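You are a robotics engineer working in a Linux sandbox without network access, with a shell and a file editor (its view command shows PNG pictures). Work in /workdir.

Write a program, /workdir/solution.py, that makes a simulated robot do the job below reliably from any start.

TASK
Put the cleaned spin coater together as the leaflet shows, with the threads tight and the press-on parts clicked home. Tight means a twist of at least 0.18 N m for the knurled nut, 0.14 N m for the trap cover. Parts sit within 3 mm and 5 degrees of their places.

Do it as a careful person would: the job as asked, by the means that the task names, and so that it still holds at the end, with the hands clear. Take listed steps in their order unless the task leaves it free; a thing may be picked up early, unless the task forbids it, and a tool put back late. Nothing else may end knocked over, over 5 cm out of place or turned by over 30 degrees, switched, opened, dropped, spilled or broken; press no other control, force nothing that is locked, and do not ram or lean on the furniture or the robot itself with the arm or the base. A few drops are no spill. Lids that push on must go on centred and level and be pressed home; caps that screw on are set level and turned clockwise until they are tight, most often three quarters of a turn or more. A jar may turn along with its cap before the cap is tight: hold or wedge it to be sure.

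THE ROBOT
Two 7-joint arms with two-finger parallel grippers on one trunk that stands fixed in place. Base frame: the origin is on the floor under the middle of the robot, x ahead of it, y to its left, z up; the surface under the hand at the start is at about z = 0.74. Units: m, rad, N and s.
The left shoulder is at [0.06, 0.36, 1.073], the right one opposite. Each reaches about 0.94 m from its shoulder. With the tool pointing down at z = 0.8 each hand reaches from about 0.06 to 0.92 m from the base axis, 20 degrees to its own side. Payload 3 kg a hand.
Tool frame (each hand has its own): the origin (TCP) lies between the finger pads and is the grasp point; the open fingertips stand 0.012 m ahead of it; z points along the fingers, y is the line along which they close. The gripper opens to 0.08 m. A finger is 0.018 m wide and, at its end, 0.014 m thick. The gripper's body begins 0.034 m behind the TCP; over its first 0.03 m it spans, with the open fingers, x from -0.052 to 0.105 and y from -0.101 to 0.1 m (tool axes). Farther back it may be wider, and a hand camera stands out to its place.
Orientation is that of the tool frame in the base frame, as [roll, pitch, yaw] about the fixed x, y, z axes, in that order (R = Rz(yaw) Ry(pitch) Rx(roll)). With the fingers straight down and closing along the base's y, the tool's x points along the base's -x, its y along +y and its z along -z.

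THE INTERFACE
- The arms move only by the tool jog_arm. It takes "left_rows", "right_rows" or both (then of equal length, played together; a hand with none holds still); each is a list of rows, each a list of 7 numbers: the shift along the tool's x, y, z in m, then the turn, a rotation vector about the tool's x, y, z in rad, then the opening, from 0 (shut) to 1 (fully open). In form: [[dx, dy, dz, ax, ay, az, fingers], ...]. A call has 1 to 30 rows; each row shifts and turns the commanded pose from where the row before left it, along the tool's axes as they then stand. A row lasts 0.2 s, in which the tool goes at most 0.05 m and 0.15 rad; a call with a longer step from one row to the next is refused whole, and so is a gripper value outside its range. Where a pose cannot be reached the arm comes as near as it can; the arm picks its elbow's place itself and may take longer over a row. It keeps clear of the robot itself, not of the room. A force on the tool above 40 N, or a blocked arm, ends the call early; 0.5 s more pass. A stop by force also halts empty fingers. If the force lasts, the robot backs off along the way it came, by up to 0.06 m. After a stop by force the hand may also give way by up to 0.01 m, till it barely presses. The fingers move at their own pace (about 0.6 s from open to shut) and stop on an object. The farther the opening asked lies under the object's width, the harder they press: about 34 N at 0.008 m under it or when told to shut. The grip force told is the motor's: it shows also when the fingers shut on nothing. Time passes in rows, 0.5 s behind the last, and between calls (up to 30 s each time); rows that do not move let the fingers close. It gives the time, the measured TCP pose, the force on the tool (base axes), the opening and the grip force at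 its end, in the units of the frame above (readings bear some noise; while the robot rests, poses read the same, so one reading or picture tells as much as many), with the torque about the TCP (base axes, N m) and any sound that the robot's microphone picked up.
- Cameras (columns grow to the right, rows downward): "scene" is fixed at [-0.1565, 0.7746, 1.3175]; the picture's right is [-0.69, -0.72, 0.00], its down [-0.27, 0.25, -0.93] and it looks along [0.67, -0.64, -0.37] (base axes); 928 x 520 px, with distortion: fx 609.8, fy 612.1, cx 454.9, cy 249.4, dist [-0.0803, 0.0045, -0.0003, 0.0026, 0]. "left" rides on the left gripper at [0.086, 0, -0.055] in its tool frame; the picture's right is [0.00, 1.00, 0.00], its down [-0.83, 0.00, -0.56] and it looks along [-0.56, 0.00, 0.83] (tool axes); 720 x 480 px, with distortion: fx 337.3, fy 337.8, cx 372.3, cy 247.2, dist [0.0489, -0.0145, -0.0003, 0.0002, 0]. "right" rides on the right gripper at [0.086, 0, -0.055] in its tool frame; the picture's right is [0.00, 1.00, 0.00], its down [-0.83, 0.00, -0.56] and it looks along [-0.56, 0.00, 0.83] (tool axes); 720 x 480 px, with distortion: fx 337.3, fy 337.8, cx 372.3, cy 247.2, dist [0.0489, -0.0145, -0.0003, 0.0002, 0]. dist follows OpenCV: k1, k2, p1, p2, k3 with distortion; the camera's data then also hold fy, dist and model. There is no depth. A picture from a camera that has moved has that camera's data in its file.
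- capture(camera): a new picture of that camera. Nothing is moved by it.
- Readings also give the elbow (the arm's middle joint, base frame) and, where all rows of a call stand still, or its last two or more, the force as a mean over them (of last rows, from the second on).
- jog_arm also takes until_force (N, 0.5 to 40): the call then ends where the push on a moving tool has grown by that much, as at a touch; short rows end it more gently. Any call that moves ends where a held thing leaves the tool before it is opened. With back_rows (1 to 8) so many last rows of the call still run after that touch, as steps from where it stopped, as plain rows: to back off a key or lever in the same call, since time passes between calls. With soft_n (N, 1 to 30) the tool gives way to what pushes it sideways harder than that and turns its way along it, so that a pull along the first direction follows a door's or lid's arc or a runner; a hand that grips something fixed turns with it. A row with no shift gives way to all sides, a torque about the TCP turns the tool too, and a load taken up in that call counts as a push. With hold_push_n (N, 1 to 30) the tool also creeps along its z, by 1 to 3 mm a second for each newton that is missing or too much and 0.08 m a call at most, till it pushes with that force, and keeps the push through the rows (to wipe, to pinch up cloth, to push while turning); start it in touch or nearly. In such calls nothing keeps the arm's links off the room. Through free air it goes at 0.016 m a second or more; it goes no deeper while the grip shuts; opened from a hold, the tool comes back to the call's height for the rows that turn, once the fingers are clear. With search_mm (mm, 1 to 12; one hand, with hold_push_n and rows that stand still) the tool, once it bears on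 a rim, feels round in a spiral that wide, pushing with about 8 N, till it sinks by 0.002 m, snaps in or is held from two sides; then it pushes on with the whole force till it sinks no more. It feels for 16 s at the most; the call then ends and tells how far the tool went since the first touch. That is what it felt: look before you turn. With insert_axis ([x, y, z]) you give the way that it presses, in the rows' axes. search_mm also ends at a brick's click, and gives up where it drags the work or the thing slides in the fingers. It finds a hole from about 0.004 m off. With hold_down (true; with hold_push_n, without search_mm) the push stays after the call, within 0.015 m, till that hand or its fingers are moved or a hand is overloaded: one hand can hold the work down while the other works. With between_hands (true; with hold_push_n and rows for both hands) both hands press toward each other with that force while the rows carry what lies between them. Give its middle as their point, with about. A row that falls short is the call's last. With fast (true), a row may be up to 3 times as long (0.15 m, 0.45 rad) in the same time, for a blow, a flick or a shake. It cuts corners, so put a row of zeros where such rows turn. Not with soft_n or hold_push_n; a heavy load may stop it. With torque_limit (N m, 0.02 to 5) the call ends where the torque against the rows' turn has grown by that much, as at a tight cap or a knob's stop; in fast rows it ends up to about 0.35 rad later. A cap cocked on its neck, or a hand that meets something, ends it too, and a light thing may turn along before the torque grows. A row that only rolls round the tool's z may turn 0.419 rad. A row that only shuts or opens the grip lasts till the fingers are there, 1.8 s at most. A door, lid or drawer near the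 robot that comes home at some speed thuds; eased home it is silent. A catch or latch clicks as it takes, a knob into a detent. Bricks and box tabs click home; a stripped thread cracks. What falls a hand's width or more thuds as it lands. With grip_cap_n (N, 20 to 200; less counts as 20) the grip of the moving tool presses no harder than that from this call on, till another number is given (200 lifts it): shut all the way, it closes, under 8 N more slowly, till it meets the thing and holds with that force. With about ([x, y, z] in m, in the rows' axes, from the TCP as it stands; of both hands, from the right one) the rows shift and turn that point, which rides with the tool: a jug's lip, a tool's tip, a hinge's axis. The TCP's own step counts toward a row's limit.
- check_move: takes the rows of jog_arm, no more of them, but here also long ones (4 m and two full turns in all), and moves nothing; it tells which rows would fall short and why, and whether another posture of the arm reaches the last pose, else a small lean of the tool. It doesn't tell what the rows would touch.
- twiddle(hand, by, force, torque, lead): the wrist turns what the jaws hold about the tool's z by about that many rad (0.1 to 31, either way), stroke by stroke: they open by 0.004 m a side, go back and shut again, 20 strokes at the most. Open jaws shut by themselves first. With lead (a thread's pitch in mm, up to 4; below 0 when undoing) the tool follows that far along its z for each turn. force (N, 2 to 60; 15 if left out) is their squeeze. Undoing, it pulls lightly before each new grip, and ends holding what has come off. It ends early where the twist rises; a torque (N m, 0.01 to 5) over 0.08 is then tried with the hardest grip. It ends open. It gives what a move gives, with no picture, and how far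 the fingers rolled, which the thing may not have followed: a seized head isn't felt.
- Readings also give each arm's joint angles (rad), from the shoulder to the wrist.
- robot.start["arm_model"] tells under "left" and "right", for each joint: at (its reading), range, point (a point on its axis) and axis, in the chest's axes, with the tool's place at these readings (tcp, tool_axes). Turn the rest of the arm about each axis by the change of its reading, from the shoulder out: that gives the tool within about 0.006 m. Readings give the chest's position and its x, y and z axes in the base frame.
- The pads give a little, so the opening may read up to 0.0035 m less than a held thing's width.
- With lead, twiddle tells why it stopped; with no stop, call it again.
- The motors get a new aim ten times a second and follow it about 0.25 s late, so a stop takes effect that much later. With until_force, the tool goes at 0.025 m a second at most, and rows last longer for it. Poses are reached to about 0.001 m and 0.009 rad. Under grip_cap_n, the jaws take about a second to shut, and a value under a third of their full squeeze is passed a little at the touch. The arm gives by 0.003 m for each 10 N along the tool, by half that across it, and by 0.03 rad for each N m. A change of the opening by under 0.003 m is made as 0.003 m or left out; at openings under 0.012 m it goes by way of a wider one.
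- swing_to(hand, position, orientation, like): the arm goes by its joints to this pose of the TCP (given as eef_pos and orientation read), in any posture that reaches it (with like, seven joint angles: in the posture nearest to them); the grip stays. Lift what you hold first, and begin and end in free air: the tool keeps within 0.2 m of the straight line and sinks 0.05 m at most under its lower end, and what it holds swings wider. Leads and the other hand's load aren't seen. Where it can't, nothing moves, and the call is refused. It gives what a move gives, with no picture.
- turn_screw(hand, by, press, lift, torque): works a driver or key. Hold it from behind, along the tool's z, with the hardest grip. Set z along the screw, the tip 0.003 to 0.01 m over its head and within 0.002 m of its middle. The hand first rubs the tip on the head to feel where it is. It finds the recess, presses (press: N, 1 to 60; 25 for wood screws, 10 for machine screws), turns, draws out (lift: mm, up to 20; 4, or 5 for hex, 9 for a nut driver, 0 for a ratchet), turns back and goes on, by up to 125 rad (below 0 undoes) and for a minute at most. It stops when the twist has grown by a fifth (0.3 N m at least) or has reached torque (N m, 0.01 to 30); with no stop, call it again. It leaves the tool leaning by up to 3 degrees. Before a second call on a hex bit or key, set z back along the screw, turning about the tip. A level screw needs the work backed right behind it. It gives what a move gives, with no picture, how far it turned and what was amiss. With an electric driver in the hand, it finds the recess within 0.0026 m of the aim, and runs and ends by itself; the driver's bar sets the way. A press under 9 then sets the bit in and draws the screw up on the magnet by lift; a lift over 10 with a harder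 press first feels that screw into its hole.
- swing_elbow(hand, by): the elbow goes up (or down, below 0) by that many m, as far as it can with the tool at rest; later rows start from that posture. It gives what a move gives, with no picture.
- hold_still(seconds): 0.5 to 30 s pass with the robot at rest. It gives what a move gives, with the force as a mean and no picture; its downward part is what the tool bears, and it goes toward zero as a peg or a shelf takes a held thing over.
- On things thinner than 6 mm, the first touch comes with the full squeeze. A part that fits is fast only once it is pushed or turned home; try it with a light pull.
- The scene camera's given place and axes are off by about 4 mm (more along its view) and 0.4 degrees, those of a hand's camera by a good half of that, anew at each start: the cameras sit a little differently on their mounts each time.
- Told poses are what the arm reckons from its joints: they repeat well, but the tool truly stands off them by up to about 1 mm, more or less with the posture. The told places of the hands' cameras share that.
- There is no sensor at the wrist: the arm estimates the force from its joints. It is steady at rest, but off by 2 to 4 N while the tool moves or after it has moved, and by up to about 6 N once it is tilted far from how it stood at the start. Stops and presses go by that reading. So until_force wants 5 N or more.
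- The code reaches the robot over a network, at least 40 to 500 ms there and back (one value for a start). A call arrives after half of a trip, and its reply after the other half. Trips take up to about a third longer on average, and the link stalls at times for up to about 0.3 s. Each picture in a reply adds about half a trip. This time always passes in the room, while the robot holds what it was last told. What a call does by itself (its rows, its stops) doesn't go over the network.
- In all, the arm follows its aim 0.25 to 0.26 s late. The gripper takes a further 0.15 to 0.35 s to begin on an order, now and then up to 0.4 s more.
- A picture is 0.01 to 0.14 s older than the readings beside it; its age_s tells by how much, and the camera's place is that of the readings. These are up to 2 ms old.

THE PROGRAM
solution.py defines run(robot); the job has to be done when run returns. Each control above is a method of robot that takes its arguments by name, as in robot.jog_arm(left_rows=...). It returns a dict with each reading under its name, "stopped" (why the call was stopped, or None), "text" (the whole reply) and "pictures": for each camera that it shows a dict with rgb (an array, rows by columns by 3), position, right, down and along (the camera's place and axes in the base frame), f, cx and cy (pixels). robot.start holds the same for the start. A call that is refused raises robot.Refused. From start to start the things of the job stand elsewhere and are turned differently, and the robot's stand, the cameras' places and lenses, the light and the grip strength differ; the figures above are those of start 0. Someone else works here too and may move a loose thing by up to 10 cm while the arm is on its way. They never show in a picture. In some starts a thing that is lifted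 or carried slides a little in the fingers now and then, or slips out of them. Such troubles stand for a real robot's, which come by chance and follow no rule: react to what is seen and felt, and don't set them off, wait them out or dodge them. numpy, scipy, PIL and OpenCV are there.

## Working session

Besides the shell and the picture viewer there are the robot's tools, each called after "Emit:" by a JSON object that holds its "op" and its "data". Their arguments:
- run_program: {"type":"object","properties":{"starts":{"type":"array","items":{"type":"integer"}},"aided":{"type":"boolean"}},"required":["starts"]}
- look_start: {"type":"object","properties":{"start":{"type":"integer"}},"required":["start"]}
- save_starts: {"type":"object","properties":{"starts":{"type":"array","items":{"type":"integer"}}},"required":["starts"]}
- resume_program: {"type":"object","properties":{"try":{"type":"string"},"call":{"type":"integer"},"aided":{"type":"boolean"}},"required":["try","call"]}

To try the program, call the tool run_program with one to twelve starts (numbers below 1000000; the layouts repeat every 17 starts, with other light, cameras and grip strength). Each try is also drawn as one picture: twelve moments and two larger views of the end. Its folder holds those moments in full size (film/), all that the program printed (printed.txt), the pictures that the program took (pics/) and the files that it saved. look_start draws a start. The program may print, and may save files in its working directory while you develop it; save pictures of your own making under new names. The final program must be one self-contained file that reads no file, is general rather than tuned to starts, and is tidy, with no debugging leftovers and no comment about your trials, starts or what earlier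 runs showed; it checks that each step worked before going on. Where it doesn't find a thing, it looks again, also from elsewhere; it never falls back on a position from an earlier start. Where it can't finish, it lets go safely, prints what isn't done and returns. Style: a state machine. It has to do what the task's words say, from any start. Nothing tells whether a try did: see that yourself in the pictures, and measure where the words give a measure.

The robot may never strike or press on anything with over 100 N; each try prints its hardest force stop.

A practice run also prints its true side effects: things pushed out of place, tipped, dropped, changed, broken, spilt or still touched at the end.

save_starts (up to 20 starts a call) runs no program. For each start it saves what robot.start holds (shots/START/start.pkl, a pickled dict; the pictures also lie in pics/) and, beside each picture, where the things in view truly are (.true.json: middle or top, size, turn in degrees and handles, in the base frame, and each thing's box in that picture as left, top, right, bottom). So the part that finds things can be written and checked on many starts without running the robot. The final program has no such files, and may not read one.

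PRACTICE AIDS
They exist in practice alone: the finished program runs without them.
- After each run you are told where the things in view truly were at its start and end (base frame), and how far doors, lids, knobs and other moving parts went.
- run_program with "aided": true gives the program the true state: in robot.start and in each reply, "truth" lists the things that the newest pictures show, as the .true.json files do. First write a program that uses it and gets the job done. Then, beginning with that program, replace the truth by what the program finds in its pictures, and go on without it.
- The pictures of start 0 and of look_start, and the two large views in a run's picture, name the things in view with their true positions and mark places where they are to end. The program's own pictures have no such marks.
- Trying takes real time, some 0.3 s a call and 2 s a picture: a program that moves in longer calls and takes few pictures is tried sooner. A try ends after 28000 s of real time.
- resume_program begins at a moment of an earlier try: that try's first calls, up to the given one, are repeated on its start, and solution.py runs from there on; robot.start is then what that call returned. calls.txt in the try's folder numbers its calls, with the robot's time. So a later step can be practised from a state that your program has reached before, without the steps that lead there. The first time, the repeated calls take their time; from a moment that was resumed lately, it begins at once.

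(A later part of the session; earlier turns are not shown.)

```bash
cd /workdir && cat src/f_finder.py
```

```text
# --------------------------------------------------------------------------------------
# Finding things on the table
# --------------------------------------------------------------------------------------

ROUGHLY = freedom(5, 5, yaw=3)


def level_edges(view, known=()):
    """Per pixel, weighted: the edge's direction were it level (angle doubled), its strength, and 1.

    Known bodies are left out.
    """
    usable = view.usable.steps.copy()
    for body in known:
        for solid in body.solids:
            seen = carry(inverse(view.pose) @ body.pose, solid.skin)
            if (ahead := seen[:, 2] > 0.01).any():
                outline = cv2.convexHull(np.rint(view.pixels(seen[ahead])).astype(np.int32))
                cv2.polylines(cv2.fillConvexPoly(usable, outline, 0), [outline], True, 0, 7)
    pixels = np.dstack([*np.meshgrid(*map(np.arange, view.size)), np.ones(view.size[::-1])]).astype(np.float32)
    field = view.field.values
    angle, strength = np.arctan2(field[..., 1], field[..., 0]) / 2, np.linalg.norm(field, axis=2)
    normal = np.dstack([-np.sin(angle), np.cos(angle)])
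    across = cv2.transform(np.dstack([normal, -(normal * pixels[..., :2]).sum(2)]), view.pose[:2, :3] @ view.lens.T)
    rays = unit(cv2.transform(pixels, view.pose[:3, :3] @ np.linalg.inv(view.lens)))
    weight = (usable > 0) * np.clip((-rays[..., 2] - 0.35) / 0.4, 0, 1)
    layer = np.dstack([-doubled(across) * strength[..., None], strength ** 2, np.ones_like(strength)])
    return Layer(layer * weight[..., None], np.int8)


class Sweep:
    """The edges of many views laid over one another on level planes.

    An edge shows sharply on the plane at its own height and washes out on all others.
    """

    CELL, LEVEL = 1.25 * MM, 2 * MM
    CORNER, SIZE = np.array([0.1, -0.9]), (896, 1536)

    def __init__(self, views, known=()):
        self.layers = [(view, level_edges(view, known)) for view in views]
        self.levels = {}

    def plane(self, height):
        """The mean of the views' layers on the plane at this height over the table."""
        to_room = np.array([[self.CELL, 0, self.CORNER[0]], [0, self.CELL, self.CORNER[1]],
                            [0, 0, TABLE + height], [0, 0, 1]])
        total = np.zeros((*self.SIZE[::-1], 4), np.float32)
        for view, layer in self.layers:
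            total += cv2.warpPerspective(layer.values, view.lens @ inverse(view.pose)[:3] @ to_room, self.SIZE,
                                         flags=cv2.INTER_LINEAR | cv2.WARP_INVERSE_MAP)
        return total[..., :3] / (total[..., 3:] + 0.5)

    def spectrum(self, level, shrink):
        if (level, shrink) not in self.levels:
            mean = cv2.resize(self.plane(level * self.LEVEL), None, None, 1 / shrink, 1 / shrink,
                              cv2.INTER_AREA)
            self.levels[level, shrink] = Layer(mean[..., :2], np.int8)
        return fft.fft2(self.levels[level, shrink].values.view(np.complex64)[..., 0])

    def scores(self, edges, yaw, shrink):
        """For every place of their origin, how well these level edges are borne out."""
        points, tangents = (vectors @ turn(yaw * UP).T for vectors in edges)
        cells = np.rint(points[:, :2] / (self.CELL * shrink)).astype(int)
        levels = np.rint(points[:, 2] / self.LEVEL).astype(int)
        directions = doubled(tangents[:, :2]) @ (1, 1j) / len(points)
        total = 0
        for level in np.unique(levels):
            spectrum, here = self.spectrum(level, shrink), levels == level
            kernel = np.zeros_like(spectrum)
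            np.add.at(kernel, (cells[here, 1], cells[here, 0]), directions[here])
            spectrum *= fft.fft2(kernel, overwrite_x=True).conj()
            total += spectrum
        return fft.ifft2(total).real

    def spot(self, solids, sweep_angle=0.0, count=8, absent=()):
        """The likeliest places of solids that stand on the table, turned within `sweep_angle`.

        The edges of the solids in `absent` count against a place.
        """
        body, eye = Body(solids, np.eye(4)), 100 * UP
        points, tangents = body.edges(eye)
        keep = (np.abs(tangents[:, 2]) < 0.3) & ~body.hides(points, eye)
        radius = np.linalg.norm(points[keep, :2], axis=1).max()
        shrink = 1 if not sweep_angle else 2 if radius < 0.125 else 4
        best, best_yaw = -np.inf, np.float32(0)
        for yaw in np.arange(0, sweep_angle + 1e-6, 1.5 * self.CELL * shrink / radius):
            score = self.scores((points[keep], tangents[keep]), yaw, shrink)
            for solid in absent:
                score -= 0.6 * np.maximum(self.scores(solid.rims, yaw, shrink), 0)
            best, best_yaw = np.maximum(score, best), np.where(score > best, np.float32(yaw), best_yaw)
        return [Body(solids, upright(*place, TABLE, best_yaw[index]))
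                for place, index in self.peaks(best, max(radius / 3, 12 * MM), count)]

    def strays(self, floor, area, size, near, count):
        """The places on a floor where edges crowd as on a thing of that size, those near some points first.

        area(places) tells which places belong to the floor.
        """
        crowding = cv2.GaussianBlur(self.plane(floor + 10 * MM)[..., 2], (0, 0), max(size / 4, 6 * MM) / self.CELL)
        places = self.CORNER + self.CELL * np.dstack(np.meshgrid(*map(np.arange, self.SIZE))).astype(np.float32)
        inside, distances = area(places), np.inf
        for point in near:
            distances = np.minimum(distances, np.linalg.norm(places - point[:2], axis=2))
        scores = (crowding - np.median(crowding[inside])) * inside / np.maximum(distances / 0.12, 1) ** 1.5
        return [np.array([*place, TABLE + floor]) for place, _ in self.peaks(scores, max(size / 2, 18 * MM), count)]

    def peaks(self, scores, apart, count):
        """The places and the indices of the highest scores that lie so far apart."""
        cell = self.CELL * self.SIZE[1] / len(scores)
        scores = scores * (scores >= cv2.dilate(scores, np.ones((5, 5))))
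        for _ in range(count):
            row, column = np.unravel_index(scores.argmax(), scores.shape)
            yield self.CORNER + cell * np.array([column, row]) + (cell - self.CELL) / 2, (row, column)
            cv2.circle(scores, (int(column), int(row)), int(apart / cell), 0, -1)


def showing(views, points, others, most):
    """The nearest views that show enough of the points."""
    return sorted((view for view in views if view.shows(points, others).mean() > 0.2),
                  key=lambda view: np.linalg.norm(view.eye - points.mean(0)))[:most]


def examine(views, body, others, spans=None, most=5):
    """The body fitted to the nearest views that show it, its support, and those views."""
    views = showing(views, body.skin, others, most)
    spreads = freedom(3, 3) if spans is None else freedom(3, 3, 3, yaw=2) * (spans > 0)
    motion, share = settle(views, [body], others, spreads, spans, upright(*body.centre, heading(body.pose)))
    return body.moved(motion), share, views


def likeliest(views, bodies, others, least, spans=ROUGHLY, most=6):
    """Of some guesses the one that the views bear out best, if that is well enough."""
    examined = [examine(views, body, others, spans, most) for body in bodies
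                if not any(overlap(body, other) for other in others)]
    body, share, _ = max(examined, key=lambda found: found[1], default=(None, 0, []))
    return body if share > least else None


def find_base(views, sweep):
    guesses = sweep.spot(HOUSING + [solid for solid in FIXTURES if solid.reach > 15 * MM], 2 * np.pi, 3)
    return likeliest(views, [Body(HOUSING + FIXTURES, guess.pose) for guess in guesses], [], 0.3)


def find_surroundings(views, sweep, base):
    """The things on the table that are no parts of the coater."""
    sheets = [Body(LEAFLET, edge.pose @ upright(0, 0, 0, yaw)) for yaw in (0, np.pi)
              for edge in sweep.spot(LEAFLET_FOOT, np.pi, 3, BESIDE_LEAFLET)]
    found = [likeliest(views, sheets, [base], 0.55, freedom(5, 45, yaw=1), 12),
             likeliest(views, sweep.spot(STAND, np.pi, 4), [base], 0.5),
             likeliest(views, sweep.spot(LINER_BOX, np.pi), [base], 0.5)]
    return [body for body in found if body is not None]


def likeness(part, body, share, views):
    """The body's support in the views, less something if it has not the part's colour."""
    if not views:
        return 0.0
    light, red = np.median([view.tint(body) for view in views], axis=0)
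    off = np.array([light - np.clip(light, *part.tint[:2]), red - part.tint[2]]) / (0.45, 0.2)
    return share - min(0.1 * off @ off, 0.4)


def find_upright(views, sweep, parts, bench):
    """Gives each part the free place that suits its shape and colour best, large ones first."""
    offers, others = [], bench.obstacles()
    for part in parts:
        guesses = sweep.spot(part.solids, 2 * np.pi, 4) if part.offsets else sweep.spot(part.solids, count=12)
        if part.offsets:
            guesses += [body.moved(about(frame(body.centre), freedom(yaw=180))) for body in guesses]
        for guess in (body for body in guesses if in_reach(body.centre)):
            body, share, seen = examine(views, guess, others, ROUGHLY if part.offsets else None)
            if share > 0.3 and (merit := likeness(part, body, share, seen)) > 0.3:
                offers.append((merit + 0.25 * np.log(part.radius), part.name, body))
    found = {}
    for _, name, body in sorted(offers, key=lambda offer: -offer[0]):
        if name not in found and not any(overlap(body, other) for other in [bench.base, *found.values()]):
            raised = any(overlap(body, other) for other in others if other.solids is STAND)
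            found[name] = examine(views, body, others, freedom(5, 5, 12))[0] if raised else body
    return found


def likelier(views, bodies, others):
    """Of some fitted guesses the one that explains most edges and supposes fewest that do not show."""
    sights = [sights_of(views, [body], others) for body in bodies]
    shares = np.array([support(its) for its in sights])
    counts = np.array([sum(len(sight.points) for sight in its) for its in sights])
    best = np.argmax(counts * (shares - 0.7 * shares.max()))
    return bodies[best], shares[best]


def end_for_end(part, body):
    middle = frame(carry(body.pose, part.height / 2 * UP), squared(body)[:3, :3])
    return body.moved(about(middle, freedom(pitch=180)))


def find_resting(views, part, spot, others, span):
    """The part as it most likely rests within `span` mm of a spot, on any of its sides; and its likeness."""
    views, fitted = showing(views, circle(12 * MM, spot + 10 * MM * UP)[0], others, 4), []
    for stance in part.stances:
        turning = bool(part.offsets) or lies(stance)
        spans, guesses = freedom(span, span, yaw=10 * turning), []
        for yaw in np.radians(np.arange(0, 360, 20 if turning else 360)):
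            body = Body(part.solids, upright(*spot, yaw) @ stance)
            if sights := sights_of(views, [body], others):
                motions = trials(sights, frame(spot), spans)
                scores = evidence(sights, motions)
                guesses.append((scores.max(), body.moved(motions[scores.argmax()])))
        for _, guess in sorted(guesses, key=lambda guess: -guess[0])[:3]:
            motion, share = settle(views, [guess], others, freedom(3, 3, 0.5, yaw=4 * turning))
            body = guess.moved(motion)
            fitted.append((evidence(sights_of(views, [body], others), np.eye(4)[None]), body, share))
    _, body, share = max(fitted, key=lambda found: found[0], default=(0, None, 0))
    return body, likeness(part, body, share, views) if fitted else 0.0


def find_leaning(views, part, spot, others):
    """The same for a wide part in any attitude and at any height, as when it leans on something.

    Many guesses climb toward the edges while these are smeared less and less; the worse ones drop out.
    """
    random, middle = np.random.default_rng(0), Body(part.solids, np.eye(4)).centre
    points, tangents = joined([solid.rims for solid in part.solids])
    some = random.choice(len(points), 90)
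    places = (*spot[:2], TABLE) + random.uniform((-0.04, -0.04, 0), (0.04, 0.04, 0.18), (60000, 3))
    poses = about(np.eye(4), np.c_[places, Rotation.random(len(places), random).as_rotvec()])[:, None]
    if not (views := showing(views, places[:200], others, 5)):
        return None, 0.0
    for width, kept in zip(np.geomspace(7 * MM, 0.7 * MM, 10), np.geomspace(1000, 8, 10).astype(int)):
        scores = sum(Sight(view.blurred(spot, width), points[some] - middle, tangents[some])
                     .agreement(np.concatenate(poses)) for view in views).reshape(len(poses), -1)
        ranks = np.argsort(-scores.max(1))[:kept]
        best = poses[ranks, scores[ranks].argmax(1)]
        steps = random.normal(size=(kept * (16000 // kept), 6)) * np.repeat([1, 2 / part.size], 3) * width * 0.7
        poses = best[:, None] @ about(np.eye(4), steps).reshape(kept, -1, 4, 4)
    flipped = [pose @ frame(rotation=turn(np.pi * axis)) for pose in best[:2] for axis in np.eye(3)]
    guesses = [Body(part.solids, pose @ frame(-middle)) for pose in (*best, *flipped)]
    for _ in range(2):
        guesses = [body.moved(settle(views, [body], others, freedom(3, 3, 3, 3, 3, 3))[0]) for body in guesses]
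    guesses = [body for body in guesses if min(body.ground[2] - TABLE, clearance(body.skin, others)) > -4 * MM]
    if not guesses:
        return None, 0.0
    body, share = likelier(views, guesses, others)
    return body, likeness(part, body, share, views) - 0.1


def find_fallen(views, part, spot, others, span):
    """The part near a spot and its likeness, be it on one of its sides or leaning."""
    found = [find_resting(views, part, spot, others, span)]
    if part.wide and found[0][1] < 0.6:
        found.append(find_leaning(views, part, spot, others))
    return max(found, key=lambda each: each[1])


def find_leads(views, parts, lost, bench, count):
    """The places where these parts may rest, as (part, spot), the likeliest first.

    `lost` tells for some of them where they were last. These may also have fallen on the base's deck.
    """
    leads, others = [], bench.obstacles()
    table = Sweep(views, others) if parts else None
    for part in parts:
        last, offers = lost.get(part.name), []
        if last is None:
            spots = table.strays(0, in_reach, part.size, [body.ground for body in others], count)
        else:
            deck = Sweep(views, [Body(FIXTURES, bench.base.pose), *others[1:]])
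            spots = [last, *table.strays(0, in_reach, part.size, [last], count),
                     *deck.strays(DECK * MM, bench.over_deck, part.size, [last], count // 3)]
        if part.wide:
            spots += [body.ground for body in table.spot(part.solids, 2 * np.pi * bool(part.offsets), 2)]
        for spot in spots:
            body, merit = find_fallen(views, part, spot, others, 6 + part.size / MM / 8)
            if merit > 0.15:
                offers.append((merit, part, body.ground if part.wide else np.r_[body.ground[:2], spot[2]]))
        leads += sorted(offers, key=lambda lead: -lead[0])[:5]
    return [lead[1:] for lead in sorted(leads, key=lambda lead: -lead[0])]


def in_reach(places):
    x, y = places[..., 0], places[..., 1]
    return (x > 0.2) & (np.hypot(x - 0.06, np.abs(y) - 0.36) < 0.88)


def lies(pose):
    """Whether a part at this pose is neither upright nor upside down."""
    return abs(pose[2, 2]) < 0.97


def stands(pose):
    return pose[2, 2] > 0 and not lies(pose)


def squared(body):
    """The body's pose; if it is a turned one and lies on its side, rolled till its y is level."""
    along = body.pose[:3, 2]
    across = unit(np.cross(along, UP))
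    if isinstance(body.solids[0], Block) or not lies(body.pose):
        return body.pose
    return frame(body.pose[:3, 3], np.transpose([np.cross(across, along), across, along]))


def overlap(first, second):
    """Whether two bodies share ground, seen from above."""
    hulls = [cv2.convexHull(body.skin[:, :2].astype(np.float32) / MM) for body in (first, second)]
    return cv2.intersectConvexConvex(*hulls)[0] > 20
```

```bash
cd /workdir && cat src/h_job.py
```

```text
# --------------------------------------------------------------------------------------
# The job, as a state machine
# --------------------------------------------------------------------------------------

STATIONS = [(0.34, 0.58), (0.53, 0.58), (0.72, 0.58), (0.74, 0.34), (0.72, 0.10),
            (0.53, 0.10), (0.53, 0.34), (0.34, 0.10), (0.34, 0.34)]
STATION_SHIFTS = [(0, 0), (0.04, -0.06), (-0.03, 0.06)]
MOST_SETBACKS, MOST_PLANS = 7, 14   # for one part
MOST_SHOVES = 6
IN_PLACE = 2.5 * MM
SEEN, FAINT = 0.38, 0.28            # the support from which on a thing counts as seen, or just barely


class State(Enum):
    SURVEY = auto()      # picture the table and find the base
    CALIBRATE = auto()   # learn how the cameras sit on the hands
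    FIND = auto()        # find the loose parts in those pictures
    SEEK = auto()        # look from near for a part that lies, has toppled or was moved
    CHOOSE = auto()      # plan the leaflet's next step
    SHOVE = auto()       # push the base to where there is reach and room
    APPROACH = auto()    # look at the part from near
    GRASP = auto()
    OFFER = auto()       # hold a toppled part out to the other hand
    TAKE = auto()        # take it by its top with that hand
    BRING = auto()       # bring it over its place and look at both
    INSERT = auto()
    RELEASE = auto()
    PRESS = auto()       # press it home with the fingertips if it has not clicked in the grip
    INSPECT = auto()
    SCREW = auto()
    RECOVER = auto()
    FINISH = auto()
    DONE = auto()


class Job:
    """Each state is a method that does one step, checks it and returns the next state."""

    def __init__(self, robot):
        reading = dict(robot.start)
        self.robot = robot
        self.arms = [Arm(robot, "left", reading), Arm(robot, "right", reading)]
        self.bench = Bench()
        self.planner = Planner(self.bench, self.arms)
        self.steps = list(PARTS.values())   # what is still to be done, in the leaflet's order
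        self.part = self.steps[0]           # the part in hand, or about to be
        self.arm = self.arms[1]             # the arm at work; the other one is parked
        self.setbacks, self.plans = Counter(), Counter()
        self.surveys = self.shoves = 0
        self.failed = None                  # the state of the last setback since the last survey
        self.calibrated = False
        self.views = []
        self.lost = {}                      # where parts were before they went missing
        self.leads = []                     # where they may be now
        self.push = self.plan = self.handover = self.way = None
        self.hold = None                    # the part's pose in the tool, while it is held
        self.unscrewed = 0.0                # rad that a threaded part is still to be turned

    @property
    def held(self):
        return Body(self.part.solids, self.arm.pose @ self.hold)

    @property
    def foot(self):
        """The height of the held part's foot over the table, in mm."""
        return (self.held.pose[2, 3] - self.bench.base.pose[2, 3]) / MM

    def run(self, state=State.SURVEY):
        while state is not State.DONE:
            try:
                state = getattr(self, state.name.lower())()
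            except (Setback, self.robot.Refused) as setback:
                hopeless, self.failed = self.note(setback) > MOST_SETBACKS + 2, state
                state = State.DONE if state is State.FINISH else State.FINISH if hopeless else State.RECOVER
        left = ", ".join(part.name for part in self.steps)
        print(f"Not done: {left}." if left else "The spin coater is put together.")

    def note(self, setback):
        """Reports a setback; tells how many the present part has had."""
        print(f"{self.part.name}: {setback}")
        self.setbacks[self.part.name] += 1
        return self.setbacks[self.part.name]

    # ---- Knowing the table

    def survey(self):
        shift = STATION_SHIFTS[self.surveys % len(STATION_SHIFTS)]
        self.surveys += 1
        self.views, self.failed = [], None
        for arm in sorted(self.arms, key=lambda arm: arm is self.arm):
            self.park(self.take_turn(arm))
            for x, y in np.add(STATIONS, shift):
                self.planner.travel(arm, frame((x, arm.side * y, HIGH), DOWN))
                self.views.append(arm.look())
        if self.bench.base is None or self.refit_base(self.views, spans=freedom(14, 14, yaw=8)) < SEEN:
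            base = find_base(self.views, Sweep(self.views))
            if base is None:
                raise Setback("the base was not found")
            self.bench.base = base
        return State.FIND if self.calibrated else State.CALIBRATE

    def calibrate(self):
        bench = self.bench
        far = {arm: [view for view in self.views if view.arm is arm] for arm in self.arms}
        for arm in self.arms:
            bench.base, _ = fit_camera(arm, far[arm], bench.base)
        bench.surroundings = find_surroundings(self.views, Sweep(self.views), bench.base)
        over_post = carry(bench.base.pose, np.array([*POST, 255]) * MM)
        for arm in self.arms[::-1]:
            near = self.look_round(arm, self.planner.lookouts(arm, over_post))
            bench.base, share = fit_camera(arm, far[arm] + near, bench.base)
            if share < SEEN:
                raise Setback("the base does not show where it was found")
        self.calibrated = True
        return State.FIND

    def find(self):
        bench, sweep = self.bench, Sweep(self.views)
        bench.surroundings = find_surroundings(self.views, sweep, bench.base)
        last, bench.loose = bench.loose, {}
        for name, body in last.items():
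            fitted, share, _ = examine(self.views, body, bench.obstacles())
            if share > 0.35 and name != self.part.name:
                bench.loose[name] = fitted
            else:
                self.lost[name] = body.ground
        unknown = [part for part in self.missing() if part.name not in self.lost and stands(part.stances[0])]
        bench.loose |= find_upright(self.views, sweep, unknown, bench)
        del sweep
        self.leads = find_leads(self.views, self.missing(), self.lost, bench, 6 + 4 * self.setbacks[self.part.name])
        return State.SEEK

    def seek(self):
        if not self.leads:
            return State.CHOOSE
        spot, others, offers = self.leads[0][1], self.bench.obstacles(), []
        views = self.look_round(*self.planner.viewpoints(spot, max(part.size for part in self.missing())))
        for part, its_spot in self.leads:
            if np.linalg.norm(its_spot - spot) < 0.02 and part not in (offer[1] for offer in offers):
                body, merit = find_fallen(views, part, its_spot, others, 6)
                offers.append((merit + 0.1 * np.log(part.size) if merit > FAINT else -np.inf, part, body))
        merit, part, body = max(offers, key=lambda offer: offer[0])
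        self.leads = [lead for lead in self.leads if np.linalg.norm(lead[1] - spot) >= 0.02]
        if np.isfinite(merit):
            self.leads = [lead for lead in self.leads if lead[0] is not part]
            if part.tube and part.name in self.lost:
                body = min(body, end_for_end(part, body),
                           key=lambda way: np.linalg.norm(way.pose[:3, 3] - self.lost[part.name]))
            self.bench.loose[part.name] = body
        return State.SEEK

    def missing(self):
        return [part for part in self.steps if part.name not in self.bench.mounted | self.bench.loose]

    def look_round(self, arm, lookouts):
        views = []
        for pose, posture in lookouts:
            self.planner.travel(self.take_turn(arm), pose, posture)
            views.append(arm.look())
        return views

    def refit_base(self, views, hiding=(), spans=freedom(3, 3)):
        """Fits the base with all that is on it to the views; tells how well they bear it out."""
        self.bench.base.pose[2, 3] = TABLE
        bodies = self.bench.assembly()
        pivot = frame(self.bench.goal(self.part)[:3, 3])
        motion, share = settle(views, bodies, hiding, freedom(2, 2, 0.5, yaw=0.5), spans, pivot)
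        if share > SEEN:
            self.bench.base = self.bench.base.moved(motion)
        return share

    def check_base(self, view, hiding=()):
        if self.refit_base([view], hiding) < SEEN:
            raise Setback("the base does not show where it was")

    def refit(self, body, views, others, span=0.0, rise=0.0):
        """The body, which stands on something level, fitted to the views, and its support."""
        turning = lies(body.pose) or isinstance(body.solids[0], Block)
        motion, share = settle(views, [body], others, freedom(2, 2, rise, yaw=2 * turning),
                               freedom(span, span, yaw=3 * turning) if span else None)
        return body.moved(motion), share

    # ---- Making ready for the next step

    def choose(self):
        if not self.steps:
            return State.FINISH
        planner, self.part = self.planner, self.steps[0]
        part, may_shove = self.part, self.shoves < MOST_SHOVES
        self.plans[part.name] += 1
        if self.plans[part.name] > MOST_PLANS or self.setbacks[part.name] >= MOST_SETBACKS:
            return State.FINISH
        if part.name in self.bench.mounted:
            return State.SCREW
        if part.name not in self.bench.loose:
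            raise Setback("it was not found")
        self.push = may_shove and planner.drawing_near(self.steps)
        if not self.push:
            self.plan = planner.moving(part, self.arm)
            if not roomy(self.plan, TIGHT):
                if clearing := planner.clearing(part, self.arm):
                    self.part, self.plan = clearing
                else:
                    self.push = may_shove and planner.making_room(part, self.steps)
        if not self.push and not self.plan:
            raise Setback("there is no way to take it")
        return State.SHOVE if self.push else State.APPROACH

    def shove(self):
        """The fingers rise a little as they slide the base, which takes weight off its feet."""
        push, bench = self.push, self.bench
        arm, course = self.take_turn(push.arm), unit(push.shift)
        start = inverse(bench.base.pose) @ push.way.poses[0]
        self.shoves += 1
        arm.ask_opening(push.opening)
        self.planner.travel(arm, push.way.poses[-1], push.way.posture)
        self.check_base(arm.look())
        start, touch = bench.base.pose @ start, push.gap * course
        arm.close_in(start)
        if not push.gap:
            arm.shut()
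        pushed, distance, rise = 0.0, np.linalg.norm(push.shift), (8 if push.gap else 3) * MM
        for _ in range(15):
            stopped = arm.feel(touch + (distance - pushed) * course + rise * UP, 36,
                               via=(touch, touch + (5 * course + 3 * UP) * MM))
            before, pushed = pushed, max((arm.pose - start)[:3, 3] @ course - push.gap, 0)
            arm.move(shifted(start, pushed * course + touch), shifted(start, pushed * course))
            if not stopped or pushed > distance - 8 * MM or pushed < before + 2 * MM:
                break
        bench.base = bench.base.moved(frame(pushed * course))
        arm.open(push.opening)
        arm.move(back(arm.pose, STANDOFF), step=0.02)
        return State.SURVEY

    # ---- Fetching a part

    def approach(self):
        name, pick = self.part.name, self.plan.pick
        arm = self.take_turn(self.plan.arm)
        arm.ask_opening(self.plan.width + SLACK)
        self.planner.travel(arm, pick.poses[-1], pick.posture)
        self.views = [arm.look()]
        expected, others = self.bench.loose[name], self.bench.obstacles(name)
        body, share = self.refit(expected, self.views, others, span=8)
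        if name in self.lost and not self.part.tube:
            flipped, _ = self.refit(end_for_end(self.part, body), self.views, others, span=2)
            body, share = likelier(self.views, [body, flipped], others)
        if share < SEEN:
            raise Setback("it is not where it was seen")
        self.bench.loose[name] = body
        if np.linalg.norm((body.pose - expected.pose)[:3, 3]) > 5 * MM:
            return State.CHOOSE
        pick.poses = body.pose @ inverse(expected.pose) @ pick.poses
        return State.GRASP

    def grasp(self):
        arm, name = self.arm, self.part.name
        others = self.bench.obstacles(name)
        arm.close_in(self.plan.pick.poses[0])
        self.views.append(arm.look())
        body, share = self.refit(self.bench.loose[name], self.views, others, rise=0.7)
        if min(share, support(sights_of(self.views[-1:], [body], others))) < FAINT:
            raise Setback("it does not lie between the fingers")
        self.bench.loose[name] = body
        arm.shut()
        if self.plan.target and not self.plan.target.final:
            self.plan.width = min(self.plan.width, arm.opening + 2 * MM)
        if not arm.grips(self.plan.width):
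            raise Setback("the fingers did not close on it")
        body, _ = self.refit(body, [arm.look()], others, span=2)
        self.hold = inverse(arm.pose) @ squared(body)
        arm.move(shifted(arm.pose, 0.06 * UP), step=0.02)
        return State.BRING if self.plan.target else State.OFFER

    def offer(self):
        arm, part, width = self.arm, self.part, self.plan.width
        self.check_grip()
        self.has_slid(arm.look())
        self.way, self.handover = (self.planner.meeting(arm, part, self.hold, width, {})
                                   or self.planner.meeting(arm, part, self.hold, width, {}, SCANT) or (None, None))
        if self.way is None:
            raise Setback("it cannot be handed over as it is held")
        self.planner.travel(arm, self.way.poses[0], self.way.posture, Body(part.solids, self.hold).skin, part.name)
        if self.has_slid(arm.look()):
            return State.OFFER
        self.handover.pick.poses = arm.pose @ inverse(self.way.poses[0]) @ self.handover.pick.poses
        return State.TAKE

    def take(self):
        giver, taker, plan = self.arm, self.handover.arm, self.handover
        hold, views = inverse(plan.pick.poses[0]) @ self.held.pose, []
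        taker.ask_opening(plan.width + SLACK)
        self.planner.travel(taker, plan.pick.poses[-1], plan.pick.posture, but=self.part.name)
        for distance in (0.06, 0.03, 0.03):
            views.append(taker.look())
            motion, share = settle(views, [self.held], [hand_body(giver.pose, giver.opening)],
                                   freedom(1, 1, 1, pitch=1), freedom(2, 2, 2), giver.pose)
            if share > FAINT:
                self.hold = inverse(giver.pose) @ motion @ self.held.pose
            taker.move(back(self.held.pose @ inverse(hold), distance), step=0.02)
        taker.close_in(self.held.pose @ inverse(hold))
        taker.shut()
        if not taker.grips(plan.width):
            raise Setback("the second hand did not get it")
        giver.open(self.plan.width + RELEASE)
        self.arm, self.plan, self.hold = taker, plan, hold
        giver.move(back(giver.pose, 0.09), step=0.02)
        self.park(giver)
        return State.BRING

    def bring(self):
        arm, part, bench = self.arm, self.part, self.bench
        self.check_grip()
        self.way = self.planner.placing(arm, part, self.hold, self.plan.width, self.plan.target)
        if self.way is None:
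            raise Setback("there is no way to put it in as it is held")
        self.planner.travel(arm, self.way.poses[-1], self.way.posture,
                            Body(part.solids, self.hold).skin, part.name)
        view = arm.look()
        if self.has_slid(view):
            return State.BRING
        if self.plan.target.final:
            self.check_base(view, [self.held])
            if part.host:
                host, share = self.refit(bench.on_base(part.host), [view],
                                         [self.held, *bench.assembly(part.host)], span=4)
                if share > SEEN:
                    bench.mounted[part.host] = inverse(bench.base.pose) @ host.pose
        return State.INSERT

    def check_grip(self):
        if not self.arm.grips(self.plan.width):
            raise Setback("it has slipped out")

    def has_slid(self, view):
        """Whether the part has slid or swung in the fingers; if so, takes over how it lies now.

        The more a guess supposes, the better the picture has to bear it out.
        """
        across, _, along = self.hold[:3, 2]
        crosswise = abs(along) < 0.65
        pivot = view.tool @ frame(rotation=turn((0, 0 if crosswise else np.arctan(across / along), 0)))
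        guesses = [(0.0, freedom(y=1, z=0.5), None),
                   (0.08, freedom(0.3 + crosswise, 0.5, 2, pitch=0.3), freedom(4 * crosswise, z=10)),
                   (0.11, freedom(2, 0.5, 0.5, pitch=0.3), freedom(10)),
                   (0.19, freedom(0.3 + crosswise, 0.5, 2, pitch=2), freedom(4 * crosswise, z=10, pitch=16))]
        fits = [settle([view], [self.held], [], spreads, spans, pivot) for _, spreads, spans in guesses]
        best = np.argmax([share - handicap for (_, share), (handicap, _, _) in zip(fits, guesses)])
        if best:
            self.hold = inverse(view.tool) @ fits[best][0] @ view.tool @ self.hold
        return bool(best)

    # ---- Putting it in its place

    def insert(self):
        arm, part, target = self.arm, self.part, self.plan.target
        goal = self.way.poses[0] @ self.hold
        if target.final:
            home = self.bench.goal(part)
            goal = upright(*home[:3, 3], heading(home if part.offsets else goal))
        tool = goal @ inverse(self.hold)
        arm.move(self.way.poses[1], shifted(tool, (target.depth + 0.025) * UP), step=0.02)
        for height in (0.012, 0.004):
            arm.move(shifted(arm.pose, (goal - self.held.pose)[:3, 3] + (target.depth + height) * UP))
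        if not target.final:
            arm.feel(-0.016 * UP)
            return State.RELEASE
        arm.heard = ""
        for attempt in range(5):
            if attempt > (self.foot < part.mouth - 20):
                arm.search(10)
            arm.feel((part.rests - 7 - self.foot) * MM * UP, 14 if attempt else 8, step=2.5 * MM)
            self.check_grip()
            doubt = np.clip((part.mouth - part.rests) / 3, 1.7, 5 if attempt > 1 else 1.7)
            if self.foot < part.rests + doubt:
                if part.clicks:
                    arm.press(28, (part.rests - part.seat + 2) * MM)
                if part.swings:
                    self.straighten()
                return State.RELEASE
        raise Setback("it does not go in")

    def straighten(self):
        """Draws the dispense arm over the spindle by the part in hand, allowing for the hand's give."""
        base = self.bench.base.pose
        aside = (inverse(base) @ self.held.pose)[1, 3]
        if abs(aside) > 0.8 * MM:
            self.arm.feel(-(aside + np.sign(aside) * 1.3 * MM) * base[:3, 1], 15, step=MM)

    def release(self):
        arm, part = self.arm, self.part
        self.bench.loose[part.name] = self.held
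        self.hold = None
        arm.open(self.plan.width + RELEASE)
        arm.move(back(arm.pose, 0.045), step=0.02)
        return State.PRESS if self.plan.target.final and part.clicks and "snap" not in arm.heard else State.INSPECT

    def press(self):
        arm, part = self.arm, self.part
        top = np.r_[self.bench.loose[part.name].pose[:2, 3], TABLE + part.rests * MM + part.height]
        fingers = carry(arm.pose, finger_points(0))
        tips = fingers[fingers[:, 2] < fingers[:, 2].min() + 1.5 * MM].mean(0)
        away, shift = arm.pose, top + 0.01 * UP - tips
        raised, above = shifted(away, max(shift[2], 0) * UP), shifted(away, shift)
        arm.shut()
        arm.move(raised, above, step=0.02)
        arm.feel(-0.02 * UP)
        arm.press(33, 0.01)
        arm.move(above, raised, away, step=0.02)
        arm.open(self.plan.width + RELEASE)
        if "snap" not in arm.heard:
            raise Setback("it does not click home")
        return State.INSPECT

    def inspect(self):
        arm, part, bench = self.arm, self.part, self.bench
        left = bench.loose[part.name]
        if not self.plan.target.final:
            bench.loose[part.name] = left.moved(frame((TABLE - left.ground[2]) * UP))
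            return State.SURVEY if self.failed else State.CHOOSE
        height = TABLE + (part.rests if part.pitch else part.seat) * MM
        left, views = Body(part.solids, upright(*left.pose[:2, 3], height, heading(left.pose))), []
        for lookout in [None, *self.planner.lookouts(arm, left.centre + 0.11 * UP)[:3]]:
            if lookout:
                self.planner.travel(arm, *lookout)
            views.append(arm.look())
            self.refit_base(views, [left])
            body, share = self.refit(left, views[-2:], bench.assembly(), span=5 if lookout else 3)
            off = np.linalg.norm((body.pose - bench.base.pose @ part.home)[:2, 3])
            if share > SEEN and off < IN_PLACE:
                break
        if share < SEEN:
            raise Setback("it does not show in its place")
        if off > IN_PLACE and not part.clicks and self.setbacks[part.name] < 2:
            self.note("it sits off its place")
            bench.loose[part.name] = body
            return State.CHOOSE
        del bench.loose[part.name]
        bench.mounted[part.name] = inverse(bench.base.pose) @ body.pose
        if part.pitch:
            self.unscrewed = 2 * np.pi * (part.rests - part.seat) / part.pitch
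        else:
            self.steps.pop(0)
        return State.CHOOSE

    def screw(self):
        part, bench = self.part, self.bench
        offers = [(*strokes, arm) for arm in self.arms
                  if (strokes := self.planner.strokes(arm, part, bench.goal(part)))]
        if not offers:
            raise Setback("there is no room to turn it")
        first, posture, longest, arm = max(offers, key=lambda offer: offer[2] + 0.5 * (offer[3] is self.arm))
        self.take_turn(arm).ask_opening(part.width * MM + SLACK)
        self.planner.travel(arm, back(first, STANDOFF), posture)
        self.check_base(arm.look())
        self.unscrewed = max(self.unscrewed, 0)
        first[:3, 3] = bench.goal(part)[:3, 3] + part.grips[0] * MM * UP
        stops = 0
        while stops < (2 if self.unscrewed < 1 else 4):
            if self.unscrewed < -8:
                raise Setback("it does not get tight")
            stops = stops + 1 if self.stroke(first, longest) else stops * (self.unscrewed < 0)
        if self.unscrewed > 5:
            raise Setback("it binds before it is down")
        arm.move(back(arm.pose, 0.045), step=0.02)
        bench.mounted[part.name][2, 3] = part.home[2, 3]
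        self.steps.pop(0)
        return State.CHOOSE

    def stroke(self, first, longest):
        """Takes the threaded part anew and turns it on, slowly near the end; tells whether it stopped.

        The twist asked for is well over the one needed, for its reading is rough. It is
        lowered where the count of turns shows that the fingers slip.
        """
        arm, part = self.arm, self.part
        tool = shifted(first, max(self.unscrewed, 0) / (2 * np.pi) * part.pitch * MM * UP)
        if arm.pose[2, 3] > tool[2, 3] + 0.01:
            arm.close_in(tool)
        arm.move(tool)
        arm.shut()
        if not arm.grips(part.width * MM):
            raise Setback("the fingers did not close on it")
        angle, pace = (self.unscrewed - 2, 0.4) if self.unscrewed > 3 else (max(self.unscrewed, 0) + 0.7, 0.06)
        limit = float(np.interp(self.unscrewed, (-5, -2), (part.tight + 0.08, 0.4)))
        stopped, turned = arm.roll(min(angle, longest, 30 * pace), pace, torque_limit=limit)
        self.unscrewed -= turned
        arm.open(part.width * MM + SLACK)
        arm.roll(-max(turned, 0.01))
        return bool(stopped)

    # ---- Setbacks, and the end

    def recover(self):
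        arm, part, failures = self.arm, self.part, self.setbacks[self.part.name]
        self.withdraw(self.planner.other(arm), 0.09)
        self.park(self.planner.other(arm))
        if self.hold is not None and arm.grips(self.plan.width):
            if self.failed is State.INSERT:
                arm.nudge(shifted(arm.pose, max(part.mouth + 30 - self.foot, 10) * MM * UP))
            if self.way is None or failures % 3 == 0:
                self.plan.target = self.planner.setting_down(arm, part, self.hold, self.plan.width) or self.plan.target
            return State.BRING if self.plan.target else State.OFFER
        if self.hold is not None:
            self.note_drop()
        self.withdraw(arm, 0.04)
        if failures >= MOST_SETBACKS:
            return State.FINISH
        return State.INSPECT if self.failed is State.RELEASE else State.SURVEY

    def note_drop(self):
        """Takes the part that has slipped out to be straight below: where it was, in its place or on the table."""
        held, part, bench = self.held, self.part, self.bench
        if np.linalg.norm((held.pose - bench.loose[part.name].pose)[:2, 3]) > 0.01:
            home = np.linalg.norm((held.pose - bench.goal(part))[:2, 3]) < 0.01
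            bench.loose[part.name] = held.moved(frame((TABLE + home * part.rests * MM - held.ground[2]) * UP))
        self.hold = None

    def finish(self):
        if self.hold is not None:
            self.arm.feel((TABLE - 5 * MM - self.held.ground[2]) * UP)
            self.withdraw(self.arm, 0.04)
        self.park(self.arm)
        return State.DONE

    def withdraw(self, arm, distance):
        """Opens the fingers and draws them out from among things."""
        if arm.asked == 0:
            arm.open(arm.opening + SLACK)
        if not self.is_parked(arm):
            arm.nudge(back(arm.pose, distance))

    def take_turn(self, arm):
        """Makes this the arm at work, with the other one out of its way."""
        if arm is not self.arm:
            self.park(self.arm)
            self.arm = arm
        return arm

    def park(self, arm):
        if not self.is_parked(arm):
            self.planner.travel(arm, park_pose(arm.side))
        arm.open(FULL_OPENING)

    @staticmethod
    def is_parked(arm):
        return np.abs(arm.pose - park_pose(arm.side)).max() < 0.02


def run(robot):
    Job(robot).run()
```

```bash
cd /workdir && cat src/b_solids.py; cat tmp/u5.py tmp/t2.py tmp/u2.py tmp/p1.py
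```

```text
# --------------------------------------------------------------------------------------
# Solids. They are described in mm and answer in m.
# --------------------------------------------------------------------------------------

def circle(radius, centre):
    """Points and tangents along a level circle."""
    angles = np.linspace(0, 2 * np.pi, int(np.clip(radius / MM * 4, 16, 96)), endpoint=False)
    ring = np.c_[np.cos(angles), np.sin(angles), np.zeros_like(angles)]
    return centre + radius * ring, np.cross(UP, ring)


def segment(start, end):
    """Points and tangents along a straight edge."""
    count = int(np.clip(np.linalg.norm(end - start) / (1.6 * MM), 2, 50))
    along = (np.arange(count)[:, None] + 0.5) / count
    return start + along * (end - start), np.tile(unit(end - start), (count, 1))


def joined(curves):
    return tuple(np.vstack([np.zeros((0, 3))] + [curve[i] for curve in curves]) for i in (0, 1))


class Turned:
    """A body of revolution about z.

    `section` lists the corners (radius, height) of its cut, counter-clockwise, `rims`
    the circles (radius, height) that show as edges, and `marks` those seen only from near.
    """

    CELL = 0.2 * MM
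    MARGIN = 3 * MM
    NEAR = 0.22

    def __init__(self, section, rims=(), marks=(), at=(0, 0)):
        self.section = np.array(section, float) * MM
        self.origin = np.array([*at, 0]) * MM
        self.rims, self.marks = (joined([circle(r * MM, self.origin + h * MM * UP) for r, h in circles])
                                 for circles in (rims, marks))
        self.skin = joined([circle(r, self.origin + h * UP) for r, h in self.section])[0][::3]
        (_, low), (radius, high) = self.section.min(0), self.section.max(0)
        self.centre = self.origin + (low + high) / 2 * UP
        self.reach = np.hypot(radius, (high - low) / 2)
        self.corner = np.array([0, low - self.MARGIN])
        size = (np.array([radius, high]) + self.MARGIN - self.corner) / self.CELL
        inside = np.zeros(size[::-1].astype(int) + 1, np.uint8)
        cv2.fillPoly(inside, [np.rint((self.section - self.corner) / self.CELL).astype(int)], 1)
        self.table = self.CELL * (cv2.distanceTransform(1 - inside, cv2.DIST_L2, 0)
                                  - cv2.distanceTransform(inside, cv2.DIST_L2, 0))

    def distance(self, points):
        offset = points - self.origin
        cell = (np.c_[np.hypot(offset[:, 0], offset[:, 1]), offset[:, 2]] - self.corner) / self.CELL
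        near = np.clip(cell, 0, np.array(self.table.shape[::-1]) - 1)
        column, row = np.rint(near).astype(int).T
        return self.table[row, column] + np.linalg.norm(cell - near, axis=1) * self.CELL

    def edges(self, eye):
        """The rims, and the outline of the outer walls as seen from `eye`."""
        curves = [self.rims] + [self.marks] * bool(np.linalg.norm(eye - self.centre) < self.NEAR)
        x, y, z = eye - self.origin
        for low, high in zip(self.section, np.roll(self.section, -1, 0)):
            spread, rise = high - low
            cosine = (low[0] * rise + spread * (z - low[1])) / max(rise * np.hypot(x, y), 1e-9)
            if rise > 3 * MM and abs(cosine) < 0.9:
                for angle in np.arctan2(y, x) + np.array([-1, 1]) * np.arccos(cosine):
                    ends = [(r * np.cos(angle), r * np.sin(angle), h) for r, h in (low, high)]
                    curves.append(segment(*(self.origin + ends)))
        return joined(curves)


class Block:
    """A box between two corners, with holes drawn on its top: (x, radius, is square)."""

    def __init__(self, low, high, holes=(), lean=0.0):
        low, high = np.array(low) * MM, np.array(high) * MM
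        self.axes = turn((0, lean, 0))
        self.half = (high - low) / 2
        self.centre = self.axes @ (low + high) / 2
        self.reach = np.linalg.norm(self.half)
        corners = np.array(list(itertools.product(*zip(low, high))))
        curves = [segment(a, b) for a, b in itertools.combinations(corners, 2)
                  if np.count_nonzero(a != b) == 1]
        for x, radius, square in holes:
            middle = np.array([x * MM, 0, high[2]])
            ends = middle + radius * MM * np.array([(1, 1, 0), (-1, 1, 0), (-1, -1, 0), (1, -1, 0)])
            curves += (list(map(segment, ends, np.roll(ends, 1, 0))) if square
                       else [circle(radius * MM, middle)])
        self.rims = tuple(part @ self.axes.T for part in joined(curves))
        self.skin = self.rims[0][::3]

    def distance(self, points):
        beyond = np.abs((points - self.centre) @ self.axes) - self.half
        return np.linalg.norm(np.maximum(beyond, 0), axis=1) + np.minimum(beyond.max(1), 0)

    def edges(self, eye):
        return self.rims


@dataclass
class Body:
    """Some solids at a pose."""

    solids: list
    pose: np.ndarray

    @property
    def centre(self):
        return carry(self.pose, max(self.solids, key=lambda solid: solid.reach).centre)

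    @property
    def skin(self):
        """Points on its edges, to stand for it in tests of room."""
        return carry(self.pose, np.vstack([solid.skin for solid in self.solids]))

    @property
    def ground(self):
        """The point under its middle, level with its lowest one."""
        skin = self.skin
        return np.r_[(skin.min(0) + skin.max(0))[:2] / 2, skin[:, 2].min()]

    def moved(self, motion):
        return Body(self.solids, motion @ self.pose)

    def edges(self, eye):
        """Points and tangents along its edges, hidden ones included."""
        points, tangents = joined([solid.edges(carry(inverse(self.pose), eye)) for solid in self.solids])
        return carry(self.pose, points), tangents @ self.pose[:3, :3].T

    def hides(self, points, eye):
        """For each point, whether the body stands between it and the eye."""
        points, eye = carry(inverse(self.pose), points), carry(inverse(self.pose), eye)
        rays, lengths = unit(eye - points), np.linalg.norm(eye - points, axis=1)
        hidden = np.zeros(len(points), bool)
        for solid in self.solids:
            nearest = ((solid.centre - points) * rays).sum(1)
            chord = solid.reach ** 2 + nearest ** 2 - ((solid.centre - points) ** 2).sum(1)
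            chord = np.sqrt(np.maximum(chord, 0))
            travelled = np.maximum(nearest - chord, 0.8 * MM)
            limit = np.minimum(nearest + chord, lengths)
            for step in range(30):
                live = np.flatnonzero((travelled < limit) & ~hidden)
                if not live.size:
                    break
                gap = solid.distance(points[live] + rays[live] * travelled[live, None])
                hidden[live] = gap < -0.3 * MM
                travelled[live] += np.maximum(gap, (0.6 + 0.1 * step) * MM)
        return hidden


def standing(body):
    """The body, turned as it is, on the level z = 0 and with its middle over the origin."""
    return body.moved(frame(-body.ground))


def clearance(points, bodies, enough=0.03):
    """The least distance from the points to the bodies, counted up to `enough`."""
    least = enough
    for body in bodies:
        local = carry(inverse(body.pose), points)
        for solid in body.solids:
            near = ((local - solid.centre) ** 2).sum(1) < (solid.reach + enough) ** 2
            if near.any():
                least = min(least, solid.distance(local[near]).min())
    return least
from rp import *
import sys
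def case(run,pics,name,spot,draw=None):
    M=load(run); b=bench(M[pics[-1]]); b.loose.pop(name,None); mount={m['hand']:m['mount'] for m in M[:60]}
    vs=[view(M[i-1],mount[M[i-1]['hand']]) for i in pics]; part=PARTS[name]; oth=b.obstacles(); spot=np.array(spot)
    t=time.time(); rb,rm=lib.find_resting(vs,part,spot,oth,12); t1=time.time(); body,m=lib.find_leaning(vs,part,spot,oth)
    print(run[4:],pics[0],name,spot*1e3,'rest %.2f |'%rm,*((np.rint(body.centre*1e3),'tilt %.0f merit %.2f'%(np.degrees(angle_between(body.pose[:3,2],UP)),m)) if body else ()),'%.0f+%.0fs'%(t1-t,time.time()-t1),flush=True)
    if draw is not None and body:
        for s in sights_of(showing(vs,body.skin,oth,2),[body],oth): draw.append(crop(s.view,s.view.project(s.points),240,name))
if __name__=='__main__':
  ims=[]
  if sys.argv[1]=='a':
    case('031_start126',range(114,132),'fragment adapter',(.68,.0,.74),ims)
    case('031_start131',range(106,124),'fragment adapter',(.513,.113,.803),ims)
    case('031_start133',range(99,117),'large chuck',(.579,.21,.74),ims)
    case('031_start128',range(306,324),'syringe head',(.69,.09,.74),ims)
    case('031_start128',range(324,329),'syringe head',(.69,.09,.74))
    sheet(ims,4)
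  else:
    for p in ((.528,.008,.74),(.651,.181,.74),(.533,.201,.74),(.742,-.205,.74),(.552,.041,.803),(.624,.047,.74)): case('031_start126',range(114,132),'fragment adapter',p)
    for p in ((.505,.18,.74),(.507,.074,.74),(.779,.092,.74),(.573,0,.74)): case('031_start133',range(99,117),'large chuck',p)
    for p in ((.576,-.005,.74),(.481,.067,.74),(.671,.142,.803)): case('031_start128',range(306,324),'syringe head',p)
from rp import *
import p1,sys
def job(run,k):
    M=load(run); m=M[k-1]; b,arms,pl=p1.setup(3); j=p1.setup.job; nb=bench(m)
    b.base,b.surroundings,b.loose,b.mounted=nb.base,nb.surroundings,nb.loose,nb.mounted
    j.steps=[p for p in j.steps if p.name not in b.mounted]
    for a in arms:
        P=m['tool'] if a.hand==m['hand'] else park_pose(a.side); (q,),_=a.postures([P])
        a.reading.update({a.hand+'_eef_pos':P[:3,3],a.hand+'_orientation':roll_pitch_yaw(P),a.hand+'_joint angles':q,a.hand+'_opening':m['opening'] if a.hand==m['hand'] else .08})
        if a.hand==m['hand']: j.arm=a
    return j,M
if __name__=='__main__':
    j,M=job('022_start71',220); pl=j.planner; arm=j.arm; part=PARTS['speed knob']; hold=inverse(arm.pose)@j.bench.loose[part.name].pose
    w=pl.placing(arm,part,hold,part.width*MM,j.bench.target(part)); print(w.room,w.posture,w.poses[:,:3,3],pl.overreach(j.steps))
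    for h in (0,.01,.03,.06,.09):
        print(h,arm.postures([shifted(w.poses[-1],h*UP)],[w.posture]))
    j,M=job('022_start36',243); pl=j.planner; part=PARTS['syringe head']; body=j.bench.loose.get(part.name)
    if body is None: j,M=job('022_start36',243); print('no body'); body=Body(part.solids,[m for m in M if m['n']>242 and part.name in m['loose']][0]['loose'][part.name]); j.bench.loose[part.name]=body
    print(body.centre,np.degrees(angle_between(body.pose[:3,2],UP)),[np.degrees(angle_between(s[:3,2],UP)) for s in part.stances])
    print(len(toppled_holds(part,squared(body.pose),False)),len(list(pl.grasps(part,body))),pl.can_take(part,TIGHT),pl.can_take(part,SCANT))
    for shift,shove,after in pl.slides()[1::2]: print(shift,after.overreach(j.steps),after.can_take(part,COMFORTABLE),bool(pl.shoving(shift,shove)))
from t2 import *
j,M=job('031_start128',329); pl=j.planner; part=PARTS['syringe head']; b=j.bench; body=b.loose[part.name]; j.steps=[part]
print(body.centre,carry(inverse(b.base.pose),body.centre)*1e3, (inverse(b.base.pose)@body.pose)[:3,2], pl.overreach(j.steps))
G=list(pl.grasps(part,body)); print(len(G),'picks',sum(bool(pl.picking(a,part,t,w)) for _,t,_,w in G for a in j.arms))
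for shift,shove,after in pl.slides((0.04,0.07,0.1,0.14)):
    t=time.time(); print(np.rint(shift*1e3),shove[1],'over %.0f'%(after.overreach(j.steps)*1e3),'picks',[round(p.room*1e3) for _,t_,_,w in G for a in j.arms if (p:=after.picking(a,part,t_,w))][:5],'can',after.can_move(part,COMFORTABLE),'shove',bool(pl.shoving(shift,shove)),'%.0fs'%(time.time()-t),flush=True)
from dev import *
import sys
class R: pass
def setup(n):
    r=R(); r.start=pickle.load(open(f'shots/{n}/start.pkl','rb')); j=Job(r)
    Bp,O,F=pickle.load(open('tmp/layouts.pkl','rb'))[n]; b=j.bench
    b.base=Body(HOUSING+FIXTURES,Bp); b.surroundings=[Body({'L':LEAFLET,'S':STAND,'B':LINER_BOX}[k],p) for k,p in O]; b.loose={k:Body(PARTS[k].solids,p) for k,p in F.items()}
    if n==4: b.loose['syringe filter'].pose[2,3]+=.004
    setup.job=j
    return b,j.arms,j.planner
short=lambda k:k.split()[-1][:4]+k[0]*('chuck' in k)
def simulate(j):
    b,pl,arms=j.bench,j.planner,j.arms; t=time.time(); out=['over%.0f'%(pl.overreach(j.steps)*1e3)]
    while j.steps:
        t1=time.time()
        try: st=j.choose()
        except Setback: st=None
        part=j.part; k=part.name; s=short(k); t1=time.time()-t1; p=j.plan
        if st is None or st is State.FINISH: out.append(s+':NONE'+'<%.0fs>'%t1)
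        elif st is State.SHOVE:
            j.shoves+=1; b.base=b.base.moved(frame(j.push.shift)); out.append('%s:SHOVE%s%s/%d<%.0fs>'%(s,j.push.arm.hand[0],np.rint(j.push.shift[:2]*1e3).astype(int),j.push.opening*1e3,t1)); continue
        else:
            j.arm=p.arm; tool=p.pick.poses[0]; pose=squared(b.loose[k])
            hold=inverse(tool)@pose
            if p.target is None:
                _,p=pl.meeting(p.arm,part,hold,p.width,{}); out.append(s+':HAND'); hold=inverse(p.pick.poses[0])@_.poses[0]@hold
            w=pl.placing(p.arm,part,hold,p.width,p.target); tl=round(np.degrees(np.arcsin(tool[2,0])))
            x='%s%s'%(p.arm.hand[0].upper(),('%+d'%tl if tl else '')+('w' if p.width<.005 else ''))
            low=min(p.pick.room,w.room if w else 0)<.0035
            if low: x+='(%.0f,%.0f)'%(p.pick.room*1e3,w.room*1e3 if w else -1)
            if part.pitch:
                q=max([round(float(q[2]),1) if q else 0 for q in (pl.strokes(a,part,b.goal(part)) for a in arms)])
                if q<1.5: x+='[%.1f]'%q
            if t1>15: x+='<%.0fs>'%t1
            if len(x)>5 or abs(tl)>25: out.append(s+':'+x)
            if not p.target.final:
                b.loose[k]=Body(part.solids,w.poses[0]@hold); out.append(s+'->%s'%b.loose[k].centre[:2]); continue
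        del b.loose[k]; b.mounted[k]=part.home; j.steps.pop(0)
    return '%.0fs '%(time.time()-t)+' '.join(out)
if __name__=='__main__':
  for n in (map(int,sys.argv[1:]) if sys.argv[1:] else sorted(pickle.load(open('tmp/layouts.pkl','rb')))):
    setup(n); print(n,simulate(setup.job),flush=True)
```

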